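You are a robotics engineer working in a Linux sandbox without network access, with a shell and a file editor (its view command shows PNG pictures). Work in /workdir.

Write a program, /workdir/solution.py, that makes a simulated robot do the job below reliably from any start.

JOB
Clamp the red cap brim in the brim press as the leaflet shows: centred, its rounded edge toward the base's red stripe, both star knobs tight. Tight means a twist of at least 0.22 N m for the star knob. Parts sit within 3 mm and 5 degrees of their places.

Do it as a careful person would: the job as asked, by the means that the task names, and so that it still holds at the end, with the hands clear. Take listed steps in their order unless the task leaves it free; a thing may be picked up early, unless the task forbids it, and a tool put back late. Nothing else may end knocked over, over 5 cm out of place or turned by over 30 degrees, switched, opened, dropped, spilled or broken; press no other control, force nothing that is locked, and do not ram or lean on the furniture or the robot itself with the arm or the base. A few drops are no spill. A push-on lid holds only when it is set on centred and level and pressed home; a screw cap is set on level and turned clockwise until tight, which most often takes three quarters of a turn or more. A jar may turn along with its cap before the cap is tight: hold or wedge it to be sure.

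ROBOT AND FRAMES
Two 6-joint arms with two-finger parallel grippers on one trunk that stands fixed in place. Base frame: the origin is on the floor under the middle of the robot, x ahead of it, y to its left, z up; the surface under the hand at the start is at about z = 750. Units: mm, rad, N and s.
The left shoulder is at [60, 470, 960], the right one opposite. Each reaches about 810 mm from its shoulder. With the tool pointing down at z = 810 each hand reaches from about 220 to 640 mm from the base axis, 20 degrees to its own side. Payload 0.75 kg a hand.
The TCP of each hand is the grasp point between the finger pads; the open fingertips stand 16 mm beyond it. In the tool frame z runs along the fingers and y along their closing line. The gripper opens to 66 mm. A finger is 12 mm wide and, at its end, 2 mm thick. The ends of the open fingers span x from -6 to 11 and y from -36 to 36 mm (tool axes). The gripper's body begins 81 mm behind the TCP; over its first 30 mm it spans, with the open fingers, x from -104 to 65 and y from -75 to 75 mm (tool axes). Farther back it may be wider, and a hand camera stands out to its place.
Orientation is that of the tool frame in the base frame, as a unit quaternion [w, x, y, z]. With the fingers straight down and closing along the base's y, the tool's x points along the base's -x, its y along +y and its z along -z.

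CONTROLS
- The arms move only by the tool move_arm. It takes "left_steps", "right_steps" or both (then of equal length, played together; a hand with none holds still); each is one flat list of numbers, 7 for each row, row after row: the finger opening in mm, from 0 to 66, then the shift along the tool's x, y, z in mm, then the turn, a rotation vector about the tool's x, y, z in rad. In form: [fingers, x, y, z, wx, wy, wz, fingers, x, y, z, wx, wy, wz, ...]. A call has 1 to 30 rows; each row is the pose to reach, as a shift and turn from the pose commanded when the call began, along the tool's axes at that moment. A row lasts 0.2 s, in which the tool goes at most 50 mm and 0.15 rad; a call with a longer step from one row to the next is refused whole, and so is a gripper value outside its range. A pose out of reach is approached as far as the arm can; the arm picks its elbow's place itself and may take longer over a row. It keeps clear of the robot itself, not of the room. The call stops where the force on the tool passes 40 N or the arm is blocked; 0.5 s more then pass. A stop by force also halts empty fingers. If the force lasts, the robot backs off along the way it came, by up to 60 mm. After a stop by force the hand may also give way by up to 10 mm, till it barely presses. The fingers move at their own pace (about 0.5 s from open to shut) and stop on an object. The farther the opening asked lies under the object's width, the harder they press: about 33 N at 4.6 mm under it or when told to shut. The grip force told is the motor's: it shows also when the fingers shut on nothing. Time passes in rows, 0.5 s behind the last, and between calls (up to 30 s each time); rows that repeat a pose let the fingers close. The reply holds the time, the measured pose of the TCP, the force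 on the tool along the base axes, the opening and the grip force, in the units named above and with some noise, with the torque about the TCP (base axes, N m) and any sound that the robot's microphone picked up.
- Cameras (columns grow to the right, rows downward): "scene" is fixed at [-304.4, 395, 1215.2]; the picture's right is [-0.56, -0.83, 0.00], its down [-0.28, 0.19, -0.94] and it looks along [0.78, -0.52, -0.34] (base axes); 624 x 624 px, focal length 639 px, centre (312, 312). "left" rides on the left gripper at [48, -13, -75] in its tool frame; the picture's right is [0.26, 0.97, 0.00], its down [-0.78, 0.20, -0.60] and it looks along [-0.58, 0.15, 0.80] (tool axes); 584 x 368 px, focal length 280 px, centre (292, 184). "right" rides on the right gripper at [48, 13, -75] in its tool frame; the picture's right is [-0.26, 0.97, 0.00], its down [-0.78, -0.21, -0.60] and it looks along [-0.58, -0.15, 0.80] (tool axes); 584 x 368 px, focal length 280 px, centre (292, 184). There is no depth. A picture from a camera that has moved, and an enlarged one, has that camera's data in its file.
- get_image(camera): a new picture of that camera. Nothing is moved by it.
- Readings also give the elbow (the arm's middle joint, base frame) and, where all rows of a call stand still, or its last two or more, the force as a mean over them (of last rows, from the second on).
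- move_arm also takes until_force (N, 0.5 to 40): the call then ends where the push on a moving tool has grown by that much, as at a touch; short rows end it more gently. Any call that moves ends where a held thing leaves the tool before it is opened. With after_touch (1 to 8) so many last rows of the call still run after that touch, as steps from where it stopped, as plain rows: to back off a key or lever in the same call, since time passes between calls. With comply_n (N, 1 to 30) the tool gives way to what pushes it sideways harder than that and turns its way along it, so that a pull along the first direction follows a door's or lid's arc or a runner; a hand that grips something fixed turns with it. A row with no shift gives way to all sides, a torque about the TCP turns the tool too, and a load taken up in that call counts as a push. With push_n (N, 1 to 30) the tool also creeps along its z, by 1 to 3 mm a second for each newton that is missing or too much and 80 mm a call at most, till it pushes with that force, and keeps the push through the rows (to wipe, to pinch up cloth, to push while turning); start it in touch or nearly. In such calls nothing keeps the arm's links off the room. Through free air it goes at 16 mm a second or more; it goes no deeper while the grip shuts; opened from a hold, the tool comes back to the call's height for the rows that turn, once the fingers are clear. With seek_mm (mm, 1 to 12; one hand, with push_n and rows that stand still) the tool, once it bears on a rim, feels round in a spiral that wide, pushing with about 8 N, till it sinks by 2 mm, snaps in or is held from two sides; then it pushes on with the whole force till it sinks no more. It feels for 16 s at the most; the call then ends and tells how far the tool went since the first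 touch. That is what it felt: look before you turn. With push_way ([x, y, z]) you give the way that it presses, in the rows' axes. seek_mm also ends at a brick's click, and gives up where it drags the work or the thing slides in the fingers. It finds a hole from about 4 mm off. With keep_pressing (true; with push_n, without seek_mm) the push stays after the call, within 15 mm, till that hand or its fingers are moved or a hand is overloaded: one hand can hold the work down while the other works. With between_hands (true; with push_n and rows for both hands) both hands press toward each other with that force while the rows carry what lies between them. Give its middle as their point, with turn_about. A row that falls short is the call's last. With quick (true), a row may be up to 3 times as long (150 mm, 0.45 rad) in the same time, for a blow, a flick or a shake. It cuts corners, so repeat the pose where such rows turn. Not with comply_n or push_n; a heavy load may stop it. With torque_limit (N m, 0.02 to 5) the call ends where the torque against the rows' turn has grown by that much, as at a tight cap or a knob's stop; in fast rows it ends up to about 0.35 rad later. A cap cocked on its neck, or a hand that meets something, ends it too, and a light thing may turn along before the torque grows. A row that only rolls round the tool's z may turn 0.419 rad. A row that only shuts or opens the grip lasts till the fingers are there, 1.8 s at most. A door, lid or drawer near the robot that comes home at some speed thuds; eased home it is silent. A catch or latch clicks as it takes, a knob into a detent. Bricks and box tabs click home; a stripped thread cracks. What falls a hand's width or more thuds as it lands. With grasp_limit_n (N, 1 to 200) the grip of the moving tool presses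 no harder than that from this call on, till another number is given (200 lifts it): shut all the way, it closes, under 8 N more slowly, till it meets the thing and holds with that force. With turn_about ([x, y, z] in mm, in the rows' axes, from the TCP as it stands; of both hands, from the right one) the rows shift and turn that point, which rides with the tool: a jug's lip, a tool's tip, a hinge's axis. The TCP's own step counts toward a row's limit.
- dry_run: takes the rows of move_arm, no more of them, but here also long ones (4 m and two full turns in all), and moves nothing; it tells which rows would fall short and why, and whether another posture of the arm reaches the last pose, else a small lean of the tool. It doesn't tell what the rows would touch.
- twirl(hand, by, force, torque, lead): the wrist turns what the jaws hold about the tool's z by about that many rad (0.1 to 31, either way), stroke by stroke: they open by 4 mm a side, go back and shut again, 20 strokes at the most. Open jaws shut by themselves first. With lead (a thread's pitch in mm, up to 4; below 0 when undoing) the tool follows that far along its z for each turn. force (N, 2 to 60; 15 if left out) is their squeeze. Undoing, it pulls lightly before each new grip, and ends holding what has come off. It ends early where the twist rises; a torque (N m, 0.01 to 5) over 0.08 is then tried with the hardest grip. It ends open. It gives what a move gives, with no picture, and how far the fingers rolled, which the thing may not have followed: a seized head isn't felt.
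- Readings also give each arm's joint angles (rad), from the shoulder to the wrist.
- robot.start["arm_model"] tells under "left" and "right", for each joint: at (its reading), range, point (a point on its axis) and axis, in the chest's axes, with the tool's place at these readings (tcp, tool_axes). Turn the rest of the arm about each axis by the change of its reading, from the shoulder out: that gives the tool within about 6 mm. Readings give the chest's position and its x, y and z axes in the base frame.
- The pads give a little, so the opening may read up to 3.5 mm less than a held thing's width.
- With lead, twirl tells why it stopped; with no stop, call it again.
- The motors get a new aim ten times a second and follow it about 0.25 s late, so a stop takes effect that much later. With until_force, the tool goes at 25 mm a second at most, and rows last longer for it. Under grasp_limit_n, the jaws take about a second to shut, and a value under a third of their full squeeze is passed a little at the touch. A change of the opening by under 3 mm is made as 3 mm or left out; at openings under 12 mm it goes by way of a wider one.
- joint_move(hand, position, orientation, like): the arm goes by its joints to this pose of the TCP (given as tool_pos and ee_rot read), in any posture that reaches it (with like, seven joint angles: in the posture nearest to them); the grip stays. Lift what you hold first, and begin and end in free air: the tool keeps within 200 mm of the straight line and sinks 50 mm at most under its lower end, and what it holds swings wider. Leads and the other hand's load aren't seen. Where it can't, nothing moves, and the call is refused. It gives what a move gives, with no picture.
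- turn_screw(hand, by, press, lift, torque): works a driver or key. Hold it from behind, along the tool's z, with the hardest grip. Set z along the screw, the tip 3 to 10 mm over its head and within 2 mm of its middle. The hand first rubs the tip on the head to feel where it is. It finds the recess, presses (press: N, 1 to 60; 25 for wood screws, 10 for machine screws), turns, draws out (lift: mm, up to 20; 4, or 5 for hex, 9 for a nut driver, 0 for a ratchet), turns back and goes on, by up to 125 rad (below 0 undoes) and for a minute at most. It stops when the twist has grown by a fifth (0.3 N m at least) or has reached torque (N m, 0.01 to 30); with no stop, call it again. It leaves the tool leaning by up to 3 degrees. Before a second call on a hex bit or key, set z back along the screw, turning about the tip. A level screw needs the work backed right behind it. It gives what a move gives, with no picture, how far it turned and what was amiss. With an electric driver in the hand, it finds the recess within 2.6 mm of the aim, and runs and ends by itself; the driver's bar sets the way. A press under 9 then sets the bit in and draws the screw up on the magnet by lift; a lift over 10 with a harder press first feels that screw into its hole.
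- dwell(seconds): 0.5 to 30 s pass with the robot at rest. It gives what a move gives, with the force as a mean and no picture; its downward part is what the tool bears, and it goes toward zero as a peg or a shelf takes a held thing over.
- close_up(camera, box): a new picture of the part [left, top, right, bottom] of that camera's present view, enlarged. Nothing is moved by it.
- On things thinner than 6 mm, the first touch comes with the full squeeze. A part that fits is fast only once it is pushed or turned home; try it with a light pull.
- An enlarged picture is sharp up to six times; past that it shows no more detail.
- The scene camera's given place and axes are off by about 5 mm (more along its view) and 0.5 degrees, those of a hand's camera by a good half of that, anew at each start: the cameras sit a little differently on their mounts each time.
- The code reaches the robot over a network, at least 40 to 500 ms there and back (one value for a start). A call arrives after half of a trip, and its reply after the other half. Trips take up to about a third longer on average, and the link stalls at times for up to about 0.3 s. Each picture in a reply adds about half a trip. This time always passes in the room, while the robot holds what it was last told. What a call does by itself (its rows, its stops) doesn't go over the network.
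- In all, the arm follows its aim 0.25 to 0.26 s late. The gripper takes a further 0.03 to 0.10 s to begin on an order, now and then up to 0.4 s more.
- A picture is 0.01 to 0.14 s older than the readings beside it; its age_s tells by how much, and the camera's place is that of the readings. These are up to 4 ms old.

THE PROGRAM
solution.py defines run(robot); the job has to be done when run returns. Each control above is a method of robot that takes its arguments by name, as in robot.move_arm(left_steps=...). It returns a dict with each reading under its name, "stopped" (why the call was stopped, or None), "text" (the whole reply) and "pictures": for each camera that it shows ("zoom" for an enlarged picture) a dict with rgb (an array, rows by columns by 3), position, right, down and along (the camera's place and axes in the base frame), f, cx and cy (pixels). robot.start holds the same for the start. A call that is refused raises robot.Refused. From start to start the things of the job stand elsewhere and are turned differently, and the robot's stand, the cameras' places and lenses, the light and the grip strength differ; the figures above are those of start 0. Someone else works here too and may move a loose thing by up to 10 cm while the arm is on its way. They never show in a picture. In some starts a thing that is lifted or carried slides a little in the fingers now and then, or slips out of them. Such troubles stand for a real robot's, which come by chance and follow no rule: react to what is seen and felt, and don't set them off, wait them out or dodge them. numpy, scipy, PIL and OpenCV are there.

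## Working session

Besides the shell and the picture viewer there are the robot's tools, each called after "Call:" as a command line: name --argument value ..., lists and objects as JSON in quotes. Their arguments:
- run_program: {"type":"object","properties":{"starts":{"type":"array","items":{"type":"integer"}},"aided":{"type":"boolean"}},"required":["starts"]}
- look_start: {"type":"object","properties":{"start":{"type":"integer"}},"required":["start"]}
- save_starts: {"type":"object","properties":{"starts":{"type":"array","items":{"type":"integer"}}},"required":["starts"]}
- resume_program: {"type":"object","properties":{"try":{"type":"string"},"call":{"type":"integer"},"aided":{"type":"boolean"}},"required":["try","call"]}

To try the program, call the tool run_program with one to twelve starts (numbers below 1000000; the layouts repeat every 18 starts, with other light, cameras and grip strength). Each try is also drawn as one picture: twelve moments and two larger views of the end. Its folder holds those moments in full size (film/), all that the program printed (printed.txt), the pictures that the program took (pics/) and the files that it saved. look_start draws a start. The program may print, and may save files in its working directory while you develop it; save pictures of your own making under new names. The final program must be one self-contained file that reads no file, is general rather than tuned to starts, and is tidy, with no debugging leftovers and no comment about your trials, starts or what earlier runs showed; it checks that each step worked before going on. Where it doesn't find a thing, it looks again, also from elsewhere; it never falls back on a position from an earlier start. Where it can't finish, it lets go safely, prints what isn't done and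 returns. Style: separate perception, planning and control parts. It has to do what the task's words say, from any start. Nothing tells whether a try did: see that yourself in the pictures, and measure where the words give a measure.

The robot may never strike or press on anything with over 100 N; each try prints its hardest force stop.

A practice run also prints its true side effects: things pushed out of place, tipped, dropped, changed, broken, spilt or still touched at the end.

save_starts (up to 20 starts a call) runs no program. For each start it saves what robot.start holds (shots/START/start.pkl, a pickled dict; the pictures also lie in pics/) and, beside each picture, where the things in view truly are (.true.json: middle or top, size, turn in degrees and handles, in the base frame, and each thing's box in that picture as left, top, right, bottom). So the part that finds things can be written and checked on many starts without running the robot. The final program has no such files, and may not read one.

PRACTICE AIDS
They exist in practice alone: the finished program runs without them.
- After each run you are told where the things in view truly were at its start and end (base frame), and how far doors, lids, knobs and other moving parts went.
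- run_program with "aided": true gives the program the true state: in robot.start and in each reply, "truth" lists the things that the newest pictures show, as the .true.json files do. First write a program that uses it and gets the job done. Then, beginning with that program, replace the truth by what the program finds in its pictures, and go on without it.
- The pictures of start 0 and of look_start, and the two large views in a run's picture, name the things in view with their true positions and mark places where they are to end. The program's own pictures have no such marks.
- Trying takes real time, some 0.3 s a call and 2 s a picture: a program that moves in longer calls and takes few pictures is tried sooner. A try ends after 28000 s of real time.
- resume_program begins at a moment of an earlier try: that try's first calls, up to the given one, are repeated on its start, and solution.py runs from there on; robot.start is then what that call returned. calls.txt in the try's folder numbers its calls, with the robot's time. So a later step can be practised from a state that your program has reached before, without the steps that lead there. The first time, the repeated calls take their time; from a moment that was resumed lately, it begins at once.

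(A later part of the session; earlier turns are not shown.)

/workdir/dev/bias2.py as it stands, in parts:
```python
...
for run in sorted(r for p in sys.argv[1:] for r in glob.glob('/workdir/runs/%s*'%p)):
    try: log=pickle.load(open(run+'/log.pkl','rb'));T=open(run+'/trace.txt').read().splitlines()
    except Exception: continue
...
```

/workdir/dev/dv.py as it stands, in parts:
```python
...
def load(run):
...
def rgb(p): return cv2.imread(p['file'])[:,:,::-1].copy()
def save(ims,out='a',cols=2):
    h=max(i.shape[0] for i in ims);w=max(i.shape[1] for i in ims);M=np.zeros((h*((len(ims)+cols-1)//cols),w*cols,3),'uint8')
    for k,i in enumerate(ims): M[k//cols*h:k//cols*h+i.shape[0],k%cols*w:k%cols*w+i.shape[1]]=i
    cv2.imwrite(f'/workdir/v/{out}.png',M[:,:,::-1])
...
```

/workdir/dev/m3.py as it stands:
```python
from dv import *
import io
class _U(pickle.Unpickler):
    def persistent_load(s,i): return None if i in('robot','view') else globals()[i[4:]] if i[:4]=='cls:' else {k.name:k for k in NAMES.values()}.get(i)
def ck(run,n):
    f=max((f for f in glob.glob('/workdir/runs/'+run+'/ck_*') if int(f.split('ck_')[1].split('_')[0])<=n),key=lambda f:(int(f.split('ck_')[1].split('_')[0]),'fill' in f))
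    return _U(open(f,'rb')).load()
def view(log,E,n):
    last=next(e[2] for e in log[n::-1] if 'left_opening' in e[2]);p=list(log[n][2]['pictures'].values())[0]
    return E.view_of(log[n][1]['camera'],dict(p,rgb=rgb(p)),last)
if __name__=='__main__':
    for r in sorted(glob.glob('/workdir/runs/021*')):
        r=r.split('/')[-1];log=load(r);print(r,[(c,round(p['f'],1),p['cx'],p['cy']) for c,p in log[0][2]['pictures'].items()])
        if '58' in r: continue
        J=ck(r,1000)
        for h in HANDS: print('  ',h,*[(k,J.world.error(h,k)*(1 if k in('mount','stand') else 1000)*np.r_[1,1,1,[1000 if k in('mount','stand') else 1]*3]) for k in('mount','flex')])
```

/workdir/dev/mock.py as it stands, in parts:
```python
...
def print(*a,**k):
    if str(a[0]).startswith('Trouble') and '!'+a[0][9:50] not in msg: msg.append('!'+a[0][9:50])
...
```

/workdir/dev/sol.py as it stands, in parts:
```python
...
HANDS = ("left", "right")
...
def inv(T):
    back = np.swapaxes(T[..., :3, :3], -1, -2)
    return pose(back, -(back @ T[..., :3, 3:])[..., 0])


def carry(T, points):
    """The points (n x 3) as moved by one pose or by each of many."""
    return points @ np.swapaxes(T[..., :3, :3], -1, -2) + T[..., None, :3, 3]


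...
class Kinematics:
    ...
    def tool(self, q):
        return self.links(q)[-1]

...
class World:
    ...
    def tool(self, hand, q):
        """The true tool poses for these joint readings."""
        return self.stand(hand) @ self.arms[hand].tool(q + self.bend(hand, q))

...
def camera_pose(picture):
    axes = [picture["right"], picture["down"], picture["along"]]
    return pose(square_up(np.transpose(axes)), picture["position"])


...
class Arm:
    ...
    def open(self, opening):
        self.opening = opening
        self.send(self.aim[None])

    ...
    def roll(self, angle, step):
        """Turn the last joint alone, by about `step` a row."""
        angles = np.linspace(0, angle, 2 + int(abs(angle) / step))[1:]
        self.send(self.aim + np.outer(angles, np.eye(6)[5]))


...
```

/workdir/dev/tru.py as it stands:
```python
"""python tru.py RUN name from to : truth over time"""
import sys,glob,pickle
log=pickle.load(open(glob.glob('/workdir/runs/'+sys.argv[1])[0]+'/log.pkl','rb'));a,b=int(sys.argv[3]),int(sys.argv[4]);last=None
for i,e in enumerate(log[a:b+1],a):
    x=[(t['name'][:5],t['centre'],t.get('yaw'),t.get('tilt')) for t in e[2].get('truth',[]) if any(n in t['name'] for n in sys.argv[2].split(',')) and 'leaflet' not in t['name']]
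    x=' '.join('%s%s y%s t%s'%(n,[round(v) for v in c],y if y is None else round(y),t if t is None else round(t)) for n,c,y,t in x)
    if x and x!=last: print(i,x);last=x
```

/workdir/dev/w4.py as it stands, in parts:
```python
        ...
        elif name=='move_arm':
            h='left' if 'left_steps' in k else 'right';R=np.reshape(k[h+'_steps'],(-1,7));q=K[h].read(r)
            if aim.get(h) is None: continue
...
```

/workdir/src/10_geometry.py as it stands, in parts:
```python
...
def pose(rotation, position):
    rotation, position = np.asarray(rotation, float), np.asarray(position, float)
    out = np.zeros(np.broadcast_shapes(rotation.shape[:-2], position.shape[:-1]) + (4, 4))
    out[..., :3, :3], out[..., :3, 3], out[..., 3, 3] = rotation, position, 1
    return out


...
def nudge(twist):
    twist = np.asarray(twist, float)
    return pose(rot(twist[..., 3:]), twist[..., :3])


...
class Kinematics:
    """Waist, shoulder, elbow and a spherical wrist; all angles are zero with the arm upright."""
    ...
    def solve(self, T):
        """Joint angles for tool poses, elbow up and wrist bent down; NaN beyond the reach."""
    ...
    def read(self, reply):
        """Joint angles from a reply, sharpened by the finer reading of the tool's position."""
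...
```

View /workdir/v/a.png

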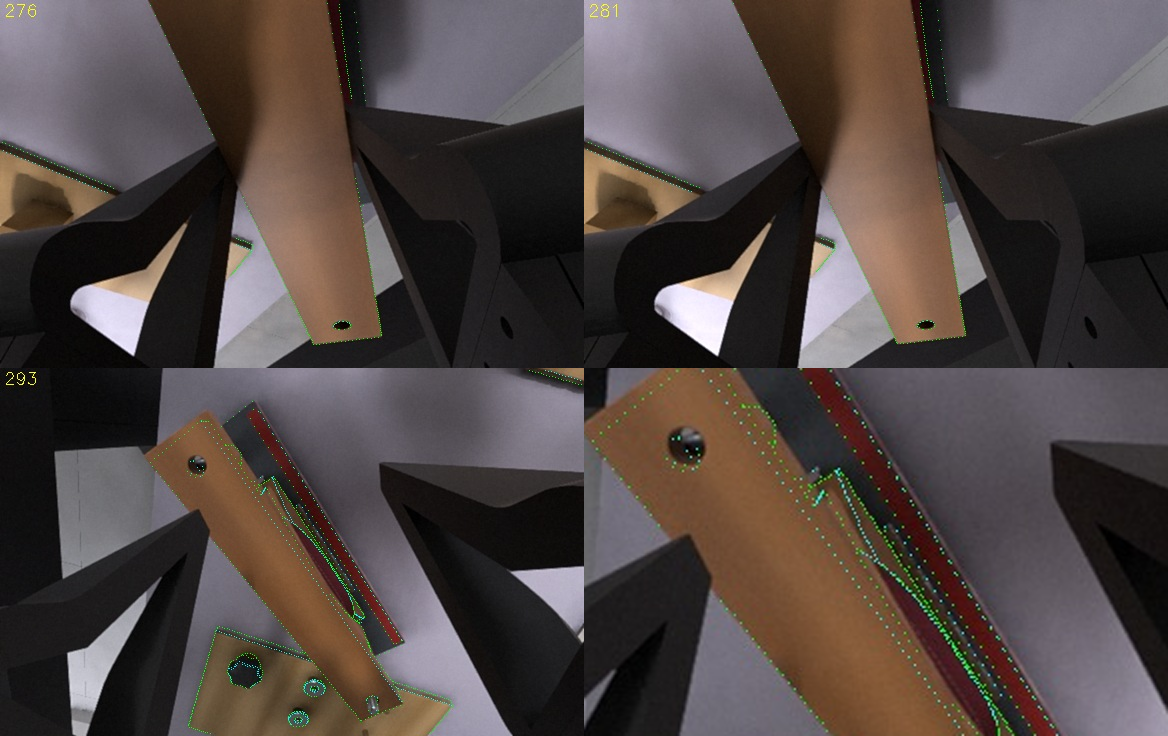

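```bash
cd /workdir && cat dev/x_ins.py dev/log.py dev/ed.py; ls runs/023_start66/ck* runs/023_start62/ck* runs/023_start61/ck* | xargs -n1 basename | tr '\n' ' '; sed -n 1,131p src/20_shapes.py | grep -n "def base_mesh" -A75
```

```text
class _Done(Exception): pass
def _tru(w,thing):
    name={SLEEVE:'stop sleeve'}.get(thing.kind,thing.kind.name);c=thing.kind.middle_at(w.world.pose(thing))
    t=min([t for t in w.link.reply.get('truth',[]) if t['name']==name],key=lambda t:norm(t['centre']-c),default=None)
    return t and (np.round(t['centre']).astype(int).tolist(),round(t['tilt']))
def _exp(s,thing,seat):
    hand,world=thing.parent,s.world;arm=s.arms[hand]
    s.travel(hand,s.tool_over(seat,thing,seat.entry+25))
    for dx,dy in [(0,0),(2.5,0),(0,2.5),(-2.5,0),(0,-2.5),(3,3),(-3,3),(-3,-3),(3,-3)]:
        s.check_hold(thing)
        s.slide(hand,*(shift(dx,dy,0)@s.tool_over(seat,thing,h) for h in (seat.entry+14,seat.entry+4)),speed=8)
        before=s.way_off(seat,thing).round(1);tb=_tru(s,thing);c=s.link.reply['clock']
        r=s.link.call('move_arm',**{hand+'_steps':[0.,0,0,0,0,0,0]*2},grasp_limit_n=200,push_n=5,seek_mm=5,push_way=(-arm.tool[2,:3]).tolist())
        tr('EXP',(dx,dy),'before',before,tb,'after',s.way_off(seat,thing).round(1),_tru(s,thing),'%.0fs'%(r['clock']-c),r['stopped'],arm.reading('ft_force'))
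        tr('TXT',r['text'][:400].replace('\n',' | '))
        arm.aim,arm.in_step=arm.q+arm.lag(arm.q,0),False
        s.rise(hand,seat.entry+35-s.way_off(seat,thing)[2]);arm.jump(arm.aim)
        s.slide(hand,s.tool_over(seat,thing,seat.entry+25))
    raise _Done
Worker.set_down=_exp
import pickle as _pickle, time as _time
class Log:
    def __init__(s,robot):
        s.r=robot;s.start=robot.start;s.Refused=robot.Refused;s.log=[('start',{},s.strip(robot.start),None)];s.tag=None
    def strip(s,r):
        r=dict(r);r['pictures']={k:{a:b for a,b in p.items() if a!='rgb'} for k,p in r['pictures'].items()};return r
    def __getattr__(s,n):
        def f(**k):
            try: r=getattr(s.r,n)(**k)
            except s.Refused as e:
                s.log.append((n,k,{'refused':str(e),'pictures':{}},s.tag)); raise
            s.log.append((n,k,s.strip(r),s.tag)); return r
        return f
    def save(s): _pickle.dump(s.log,open('log.pkl','wb'))
def sub(f,a,b,n=1):
    import glob
    f=glob.glob('/workdir/src/'+f+'*')[0] if f[0].isdigit() else f
    s=open(f).read(); assert s.count(a)>=1,(f,a); open(f,'w').write(s.replace(a,b) if n==0 else s.replace(a,b,n))
def cut(f,a,b,new):
    import glob
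    f=glob.glob('/workdir/src/'+f+'*')[0] if f[0].isdigit() else f
    s=open(f).read();i=s.index(a);j=s.index(b,i+1) if b else len(s);open(f,'w').write(s[:i]+new+s[j:])
ck_116_filllower.pkl ck_131_fillbrim.pkl ck_150_fillsleeve.pkl ck_167_fillsleeve.pkl ck_188_fillupper.pkl ck_216_fillwasher.pkl ck_237_fillwasher.pkl ck_65_place_base.pkl ck_108_filllower.pkl ck_209_fillbrim.pkl ck_230_fillsleeve.pkl ck_246_fillsleeve.pkl ck_266_fillupper.pkl ck_297_fillwasher.pkl ck_40_place_base.pkl ck_112_fillsleeve.pkl ck_129_fillsleeve.pkl ck_162_fillupper.pkl ck_182_fillwasher.pkl ck_197_fillwasher.pkl ck_212_fillstar.pkl ck_312_fillstar.pkl ck_40_place_base.pkl ck_74_filllower.pkl ck_93_fillbrim.pkl 83:def base_mesh():
84-    lofts = [block(135, 42, 0, PLATE_TOP), block(130, 4.5, PLATE_TOP, PLATE_TOP + 0.1, y=-36)]
85-    for side in (-1, 1):
86-        lofts += [lathe([(3.8, PLATE_TOP), (3.9, STUD_TOP - 1), (2.9, STUD_TOP)], 20, x=side * STUD_X),
87-                  block(50, 1.9, PLATE_TOP, PLATE_TOP + 4.5, y=side * 26.8),
88-                  block(1.9, 16, PLATE_TOP, PLATE_TOP + 4.5, x=side * 83.5)]
89-    return Mesh(*lofts)
90-
91-
92-def lower_mould_mesh():
93-    x = 95 * np.sin(np.linspace(-1, 1, 25) * np.arcsin(79.6 / 95))
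94-    return Mesh(ribbon(x, 23, 0, np.sqrt(95 ** 2 - x ** 2) - 45))
95-
96-
97-def upper_mould_mesh():
98-    x = np.linspace(-69.7, 69.7, 19)
99-    arch = np.r_[0, np.sqrt(98 ** 2 - x ** 2) - 68.9, 0]
100-    holes = [lathe([(4.7, BAR_TOP - 0.05), (4.7, BAR_TOP + 0.02)], 20, x=side * STUD_X) for side in (-1, 1)]
101-    return Mesh(block(130, 20, BAR_BOTTOM, BAR_TOP),
102-                ribbon(np.r_[-77.2, x, 77.2], 20.05, arch, BAR_BOTTOM + 0.5), *holes)
103-
104-
105-def brim_mesh():
106-    """A curved shell; the rounded edge is toward -y and the section at x = 0 is centred."""
107-    t = np.sin(np.linspace(-1, 1, 41) * np.pi / 2)
108-    angle = t * np.arcsin(76.2 / 97.7)
109-    front = 38.7 - 67.8 * np.maximum(1 - np.abs(t) ** 2.52, 0) ** (1 / 2.17)
110-    back = 29.2 + 9.8 * t ** 2
111-
112-    def edge(y, radius):
113-        return np.c_[radius * np.sin(angle), y, radius * np.cos(angle) - 59.9]
114-
115-    return Mesh(np.stack([edge(front, 95.3), edge(back, 95.3), edge(back, 97.7), edge(front, 97.7)], 1))
116-
117-
118-def knob_mesh():
119-    star = lathe([(9.9, 9.5), (17.35, 12.8, 1.5), (17.35, 22.8, 1.5), (16.2, 24, 1.4), (3, KNOB_HEIGHT)], 48)
120-    return Mesh(star, hollow=[lathe([(9.4, 0), (9.9, 0.5), (9.9, 9.5), (4.3, 9.5), (4.3, 1), (5.3, 0)], 24)])
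121-
122-
123-def finger_mesh(side, levels, margin=0.0):
124-    """One finger in the tool's axes with the gripper shut."""
125-    return Mesh(stack(*[(z + margin * (z > 0), a - margin, b + margin, side * (c - margin), side * (d + margin))
126-                        for z, a, b, c, d in levels]))
127-
128-
129-FINGER_TIP = [(16, -1.8, 8.2, -0.1, 1.5), (-36, -20, 18.4, 4.9, 25)]
130-FINGER_ROOT = [(-36.1, -21, 19, 5, 27), (-42, -27, 23.5, 5.5, 27), (-52, -32, 26, 6.5, 27), (-82, -32, 26, 9, 27)]
131-
```

```bash
cd /workdir/dev && cat > edge.py <<'E'
from m3 import *
ims=[]
for r in ['023_start61','023_start63','023_start64','023_start66']:
    log=load(r);p=log[0][2]['pictures']['scene'];im=rgb(p);im=(255*(im/np.quantile(im,.95)).clip(0,1)**.7).astype('uint8');C=inv(camera_pose(p))
    for x,z,c in[(100,833,(255,0,0)),(150,833,(255,255,0)),(150,750,(0,255,0)),(200,750,(0,255,255)),(250,750,(0,128,255))]:
        P=carry(C,np.c_[np.full(60,x),np.linspace(-700,400,60),np.full(60,z)]);P=P[:,:2]/P[:,2:]*p['f']+[p['cx'],p['cy']]
        for u,v in P: cv2.circle(im,(int(u),int(v)),1,c,-1)
    ims.append(im[200:])
save(ims)
E
python edge.py
```

```text
(no output)
```

View /workdir/v/a.png

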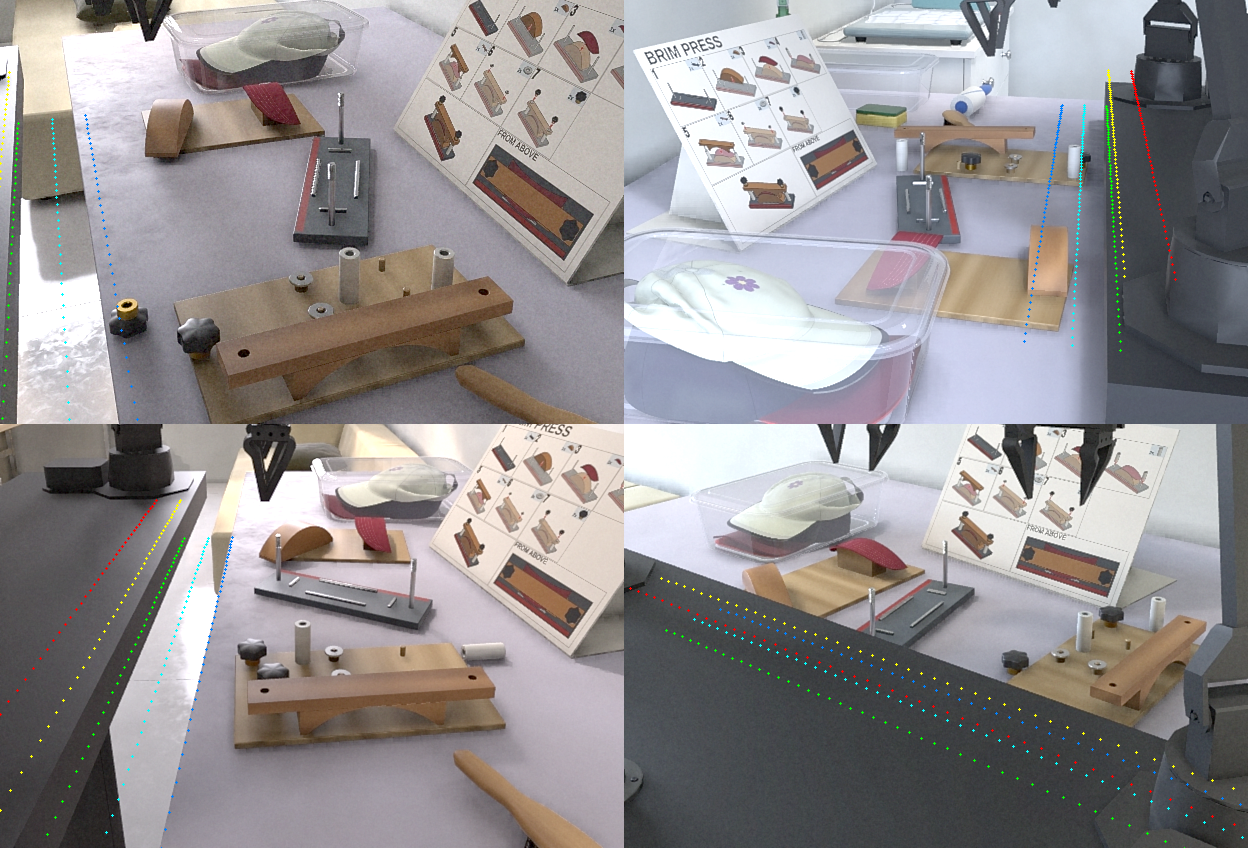

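```bash
cd /workdir && awk -F'[][ ]' '$2>=404 && $2<=409' runs/023_start64/trace.txt | cut -c1-150 | grep -v "see" | head -8; awk -F'[][ ]' '$2>=58 && $2<=76' runs/023_start65/trace.txt | grep -v "see\|cand" | cut -c1-170 | head -20; cd dev; python tru.py 023_start65 "press base" 40 92 | cut -c1-100; python - <<'E'
from m3 import *
log=load('023_start64');print(log[408][2].get('left_joint angles'),log[407][2].get('left_joint angles'));J=ck('023_start64',88);print(J.world.arms['left'].low,J.world.arms['left'].high)
log=load('023_start65');print(log[71][2]['text'][:330])
E
```

```text
[404 945s]   at right [ 450.5 -291.1 1012. ] miss [ 0.5 -2.   2. ] tilt 14 F [7.8, 5.1, 1.2] op 66.0
[406 949s]   at right [ 300.5 -439.2 1109.2] miss [ 0.7  0.9 -0.8] tilt 0 F [5.5, 1.6, 3.8] op 66.0
[408 953s]   at left [ 382.6  148.5 1144.7] miss [ 142.6 -323.4  134.7] tilt 25 F [0.7, 0.8, -3.0] op 66.0
[409 953s] PRINT Trouble: the left arm finds no clear way.
[409 953s] PRINT Trouble: the left arm finds no clear way.
[409 953s] PRINT Trouble: the left arm finds no clear way.
[409 953s] PRINT Trouble: the left arm finds no clear way.
[409 953s] PRINT Trouble: the left arm finds no clear way.
[58 169s]   at left [318.5  -6.3 859.7] miss [10.5  7.  -2.3] tilt 3 F [-1.3, 0.9, -4.4] op 36.3
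[58 169s] REFIND press base 
[59 172s]   at left [310.3 109.5 919.8] miss [ 0.3 -1.  -0.2] tilt 28 F [5.1, -11.3, -1.0] op 65.9
[61 178s]   at left [379.9  -8.9 917.8] miss [-0.1  0.6 -2.2] tilt 14 F [-8.8, 11.5, -2.1] op 65.9
[63 181s]   at left [450.7  49.1 919.4] miss [ 0.7 -1.4 -0.6] tilt 29 F [9.3, -7.6, -0.9] op 65.9
[64 181s] DRAG press base left  -112.0 [-93.0, -25.0]
[65 192s]   at left [302.6 -11.8 915.2] miss [ 0.5  0.8 -1.3] tilt 0 F [-5.0, 9.7, -1.7] op 35.9
[67 195s]   at left [302.3 -12.7 851.2] miss [-0.1 -0.4  0.9] tilt 0 F [0.5, -2.6, 3.3] op 35.9
[69 198s]   at left [302.2 -13.1 797.9] miss [-0.2 -0.7  1.6] tilt 0 F [0.5, -2.6, 2.7] op 35.9
[71 203s] PRINT Trouble: the left arm was stopped: stopped in row 13 (left hand): the arm was blocked; the commanded pose is now the measured one.
[74 208s]   at left [271.4 -15.4 897.2] miss [ 1.3 -1.9 11.4] tilt 3 F [0.3, 0.4, -4.3] op 36.3
[76 212s]   at left [377.4  50.6 920.9] miss [-2.6  0.4  0.8] tilt 28 F [0.9, -2.7, -1.3] op 65.9
40 press[477, 172, 796] y16 t0
54 press[417, 100, 796] y36 t0
55 press[397, 74, 796] y41 t0
56 press[386, 65, 796] y41 t0
71 press[349, 50, 796] y34 t0
86 press[323, 50, 797] y40 t2
87 press[290, 30, 795] y45 t1
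88 press[279, 21, 795] y45 t1
[0.593, 0.276, 0.0, 0.983, 0.459, 1.735, -3.054] [0.59, 0.276, 0.0, 0.983, 0.461, 1.735, -3.051]
[-3.05 -1.62 -0.16 -3.05 -1.83 -3.05] [3.05 1.42 2.91 3.05 2.2  3.05]
clock: 202.9
left_tool_pos: [260.6, -12.3, 792.2]
left_ee_rot: [-0.004, 0.618, 0.786, 0.024]
left_ft_force: [-4.7, 3.3, -0.9]
left_wrist_torque: [0.0, 0.25, 0.12]
left_opening: 7.6
left_finger_force: 32.8
left_joint angles: [1.19, 0.813, 0.0, 1.211, -0.04, 1.15, -0.126]
left_elbow: [156.1, 230.0, 1123.0]
right_tool_pos: [297.3, 
```

```bash
cd /workdir/dev && python - <<'E'
from m3 import *
import re
log=load('023_start64')
for i in (406,407,408): r=log[i][2];print(i,log[i][0],len(log[i][1].get('left_steps',[]))//7,r['left_tool_pos'],r['left_joint angles'],r['stopped'],'|',r['text'].split('chest axes')[1][60:400])
import collections
C=collections.Counter()
for run in glob.glob('/workdir/runs/02[13]*'):
    for e in pickle.load(open(run+'/log.pkl','rb'))[1:]:
        t=e[2].get('text','')
        if 'chest axes' in t:
            for l in t.split('chest axes')[1].split('\n')[1:]: C[re.sub(r'-?[\d.]+','#',l)[:150]]+=1
        elif 'refused' in e[2]: C['REF '+e[2]['refused'][:100]]+=1
for k,v in C.most_common(25): print(v,k)
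E
```

```text
406 move_arm 0 [611.1, 292.4, 1103.2] [0.18, 0.756, 0.0, 0.328, 0.396, 1.716, -1.829] None | 
407 move_arm 16 [383.4, 148.2, 1146.8] [0.59, 0.276, 0.0, 0.983, 0.461, 1.735, -3.051] None | 
408 move_arm 15 [382.4, 147.6, 1146.6] [0.593, 0.276, 0.0, 0.983, 0.459, 1.735, -3.054] None | 
295 stops so far: #
5 stopped in row # (right hand): the torque grew by the amount asked; the commanded pose is now the measured one
5 stopped in row # (left hand): it sank and bears again, or is held from two sides; the commanded pose is now the measured one
3 stopped in row # (left hand): the torque grew by the amount asked; the commanded pose is now the measured one
3 stopped in row # (right hand): it sank and bears again, or is held from two sides; the commanded pose is now the measured one
1 heard: thud
1 stopped in row # (right hand): the held thing left the tool; the commanded pose is now the measured one
1 stopped in row # (left hand): the held thing left the tool; the commanded pose is now the measured one
1 stopped in row # (left hand): the arm was blocked; the commanded pose is now the measured one
```

```bash
cd /workdir/dev && python - <<'E'
from m3 import *
log=load('023_start64');K=Kinematics(log[0][2],'left');T=None
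for i,e in enumerate(log):
    if e[0]=='joint_move' and e[1]['hand']=='left': T=pose(Rotation.from_quat(np.roll(e[1]['orientation'],-1)).as_matrix(),e[1]['position'])
    if e[0]=='move_arm' and 'left_steps' in e[1]:
        R=np.reshape(e[1]['left_steps'],(-1,7));Ts=T@nudge(R[:,1:]);T=Ts[-1]
        if i>385: print(i,len(R),'cmd',K.solve(T),'read',K.read(e[2]))
        if i==407: print(K.solve(Ts)[::2])
E
grep -n "class Kinematics" -A75 ../src/10_geometry.py | grep -n "low\|high\|def solve" 
```

```text
407 16 cmd [-0.17  0.87  0.19 -0.38  1.71  1.75] read [-0.59  0.47  0.79 -0.46  1.73  3.05]
[[-0.11 -0.16  1.55 -0.04  1.74 -0.05]
 [-0.12 -0.03  1.37 -0.08  1.73  0.19]
 [-0.13  0.11  1.19 -0.13  1.73  0.43]
 [-0.14  0.25  1.   -0.17  1.73  0.67]
 [-0.15  0.39  0.82 -0.22  1.72  0.91]
 [-0.15  0.53  0.64 -0.27  1.72  1.15]
 [-0.16  0.67  0.46 -0.31  1.72  1.39]
 [-0.17  0.8   0.28 -0.36  1.72  1.63]]
408 15 cmd [-0.09 -0.24  1.98  0.07  1.62  0.45] read [-0.59  0.47  0.79 -0.46  1.74  3.05]
19:129-        self.low, self.high = ends.min(0), ends.max(0)
38:148-    def solve(self, T):
```

```bash
cd /workdir/dev && cat > div.py <<'E'
from m3 import *
for run in sys.argv[1:]:
  log=load(run)
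  for h in HANDS:
    K=Kinematics(log[0][2],h);T=None;bad=0
    for i,e in enumerate(log):
        if e[0]=='joint_move' and e[1]['hand']==h: T=pose(Rotation.from_quat(np.roll(e[1]['orientation'],-1)).as_matrix(),e[1]['position']);bad=0
        if e[0]=='move_arm' and h+'_steps' in e[1] and 'refused' not in e[2]:
            R=np.reshape(e[1][h+'_steps'],(-1,7));Ts=T@nudge(R[:,1:]);T=Ts[-1]
            if e[2]['stopped']: T=K.tool(K.read(e[2]))
            elif np.abs(K.solve(T)-K.read(e[2])).max()>.09 and not bad:
                bad=1;print(run,h,i,len(R),'cmd',K.solve(T),'read',K.read(e[2]),e[2]['text'].split('chest axes')[1][60:200]);Q=K.solve(Ts);print('   min',Q.min(0),'max',Q.max(0))
E
python div.py $(cd ../runs; ls -d 021* 023*)
```

```text
021_start56 left 62 10 cmd [-0.7   1.05  0.85 -0.03  1.02  0.06] read [-0.61  1.1   0.85 -0.    1.02  0.07] , 1.0]]
   min [-0.7   1.05  0.75 -0.06  1.02  0.06] max [-0.57  1.12  0.85 -0.03  1.07  0.21]
021_start57 left 47 15 cmd [-1.16  0.94  1.1   0.03  1.06 -0.09] read [-1.05  0.95  1.12  0.07  1.06 -0.09] , 1.0]]
   min [-1.16  0.91  1.1   0.03  1.05 -0.09] max [-1.01  0.94  1.13  0.07  1.06 -0.02]
021_start59 left 47 12 cmd [-1.01  1.21  0.65  0.41  0.83 -0.92] read [-0.9   1.23  0.68  0.43  0.83 -0.9 ] , 1.0]]
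   min [-1.01  0.97  0.65  0.41  0.55 -0.92] max [-0.84  1.21  1.14  0.44  0.83 -0.85]
023_start64 left 104 20 cmd [-0.11 -0.19  1.58 -0.03  1.74 -0.07] read [-0.12 -0.15  1.47 -0.03  1.83 -0.08] 
   min [-1.67 -0.19  0.85 -0.03  1.51 -1.1 ] max [-0.11  0.75  1.58 -0.03  1.74 -0.07]
023_start65 left 54 17 cmd [-1.12  1.    1.    0.01  1.14 -0.49] read [-1.02  1.02  1.03  0.04  1.15 -0.48] , 1.0]]
   min [-1.12  0.78  1.    0.    0.93 -0.49] max [-0.81  1.    1.42  0.01  1.14 -0.18]
023_start65 left 497 7 cmd [-1.24  0.83  0.8   0.25  1.66  1.17] read [-1.25  0.83  0.9   0.24  1.61  1.15] so far: 1
   min [-1.24  0.83  0.8   0.25  1.44  1.11] max [-1.24  0.88  0.95  0.25  1.66  1.17]
023_start66 left 63 10 cmd [-0.85  1.11  0.79  0.09  1.09 -0.51] read [-0.76  1.13  0.81  0.12  1.08 -0.5 ] , 1.0]]
   min [-0.85  0.96  0.79  0.08  0.94 -0.51] max [-0.71  1.11  1.08  0.09  1.09 -0.37]
023_start66 right 153 2 cmd [ 0.84  1.09  0.56  0.27  0.99 -0.51] read [ 0.84  1.22  0.62  0.32  0.83 -0.57] 
   min [ 0.84  1.09  0.56  0.27  0.99 -0.51] max [ 0.84  1.09  0.56  0.27  0.99 -0.51]
```

```bash
cd /workdir && cat src/00_head.py | sed -n 1,42p; grep -n "def tool_down" -A6 src/10_geometry.py; cat dev/u5.py; grep -n "def block" -A4 src/20_shapes.py
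```

```text
"""Clamp the cap brim in the brim press.

The order is the leaflet's: lower mould, brim, two sleeves, upper mould, two washers, two knobs.

  Geometry    rigid motions, the arms' kinematics and the shapes of the things
  Perception  finds the things in the hand cameras' pictures and calibrates the arms on them
  Planning    chooses grasps, regrasps, camera poses, paths and a place for the base
  Control     moves the arms, closes the loop on the readings, grips and screws
  Job         the steps, each one checked before the next

Units are mm, rad and N. A pose is a 4 x 4 matrix. A twist is a shift and a rotation vector.
"""
import itertools
from contextlib import suppress
from dataclasses import dataclass, field, replace
from functools import cached_property

import cv2
import numpy as np
from scipy import ndimage
from scipy.spatial.transform import Rotation

HANDS = ("left", "right")
TABLE = 750.0
X, Y, Z = np.eye(3)


class Trouble(Exception):
    """A step did not work out; the message says what was seen or felt."""


class Stopped(Trouble):
    """A move ended early."""


class Lost(Trouble):
    """A thing is not where it was thought to be."""

    def __init__(self, thing):
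        super().__init__(f"the {thing.kind.name} is not where it should be")
        self.thing = thing

102:def tool_down(yaw, lean=0.0):
103-    """The tool pointing down, its camera facing the heading `yaw`, its fingers leant that way."""
104-    return turn_z(yaw) @ turn_y(np.pi - np.asarray(lean))
105-
106-
107-# ======================================================================================
108-# Geometry: the arms as their motors read them
from dv import *
def err(W,t,tr):
    T=W.pose(t);c=t.kind.middle_at(T);best=min([x for x in tr if NAMES.get(x['name']) is t.kind],key=lambda x:norm(x['centre'][:2]-c[:2]),default=None)
    return (c[:2]-best['centre'][:2],best) if best else (None,None)
def judge(W,tr):
    bad=[];d=np.median([err(W,t,tr)[0] for t in W.things if err(W,t,tr)[1]],0)
    for t in W.things:
        e,b=err(W,t,tr)
        if b is None: continue
        e=e-d;T=W.pose(t);tilt=np.degrees(np.arccos(T[2,2]));z=carry(T,t.kind.mesh.vertices)[:,2].max()
        if t.kind is LEAFLET: e=(T[:2,3]-b['centre'][:2]-d)/2
        dyaw=abs(wrap(heading(T[:3,0])-np.radians(b['yaw']))) if t.kind in(BASE,BRIM,LEAFLET) else 0
        if norm(e)>8 or abs(tilt-b['tilt'])>6 or dyaw>.1 or (abs(z-b['foot_top_z'][1])>7 and 'board' not in t.kind.name): bad.append((t.kind.name,e.round().tolist(),round(tilt),b['tilt'],round(z),b['foot_top_z']))
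    return bad
def survey(run,verbose=False):
    log=load(run);log=log[:next((i for i,e in enumerate(log) if i>30 and run[1]=="2" and sum(x[0]=="get_image" for x in log[:i])==17),999)];W=World(log[0][2]);E=Eyes(None,W);V=views_of(log,E);tr=truth_of(log);t0=time.time();msg=[run.split('start')[1]]
    c0=E.candidates
    def cand(k,v,a,n,**kw):
        C=c0(k,v,a,n,**kw);msg.append(k.name[:3]+' '+'/'.join('%d'%(100*c[0]) for c in C[:n+1]));return C
    E.candidates=cand
    E.find_landmarks(V);E.find_all(V)
    print(*msg,'%.0fs'%(time.time()-t0),len(W.things),judge(W,tr),flush=True)
    return W,E,V
if __name__=='__main__':
    for a in sys.argv[1:]:
        if len(a)>2: survey(a);continue
        W,E,V=survey(SURVEYS[int(a)])
        pickle.dump((W.errors,[(t.kind.name,t.local) for t in W.things],E.tables),open('cal_%s.pkl'%a,'wb'));np.save('known_%s.npy'%a,np.packbits(E.known))
    if len(sys.argv)==2: save([overlay(E,v) for v in V[1:5]+V[7:11]])
54:def block(half_x, half_y, bottom, top, x=0.0, y=0.0):
55-    return stack(*[(z, x - half_x, x + half_x, y - half_y, y + half_y) for z in (bottom, top)])
56-
57-
58-def ribbon(x, half_y, bottom, top):
```

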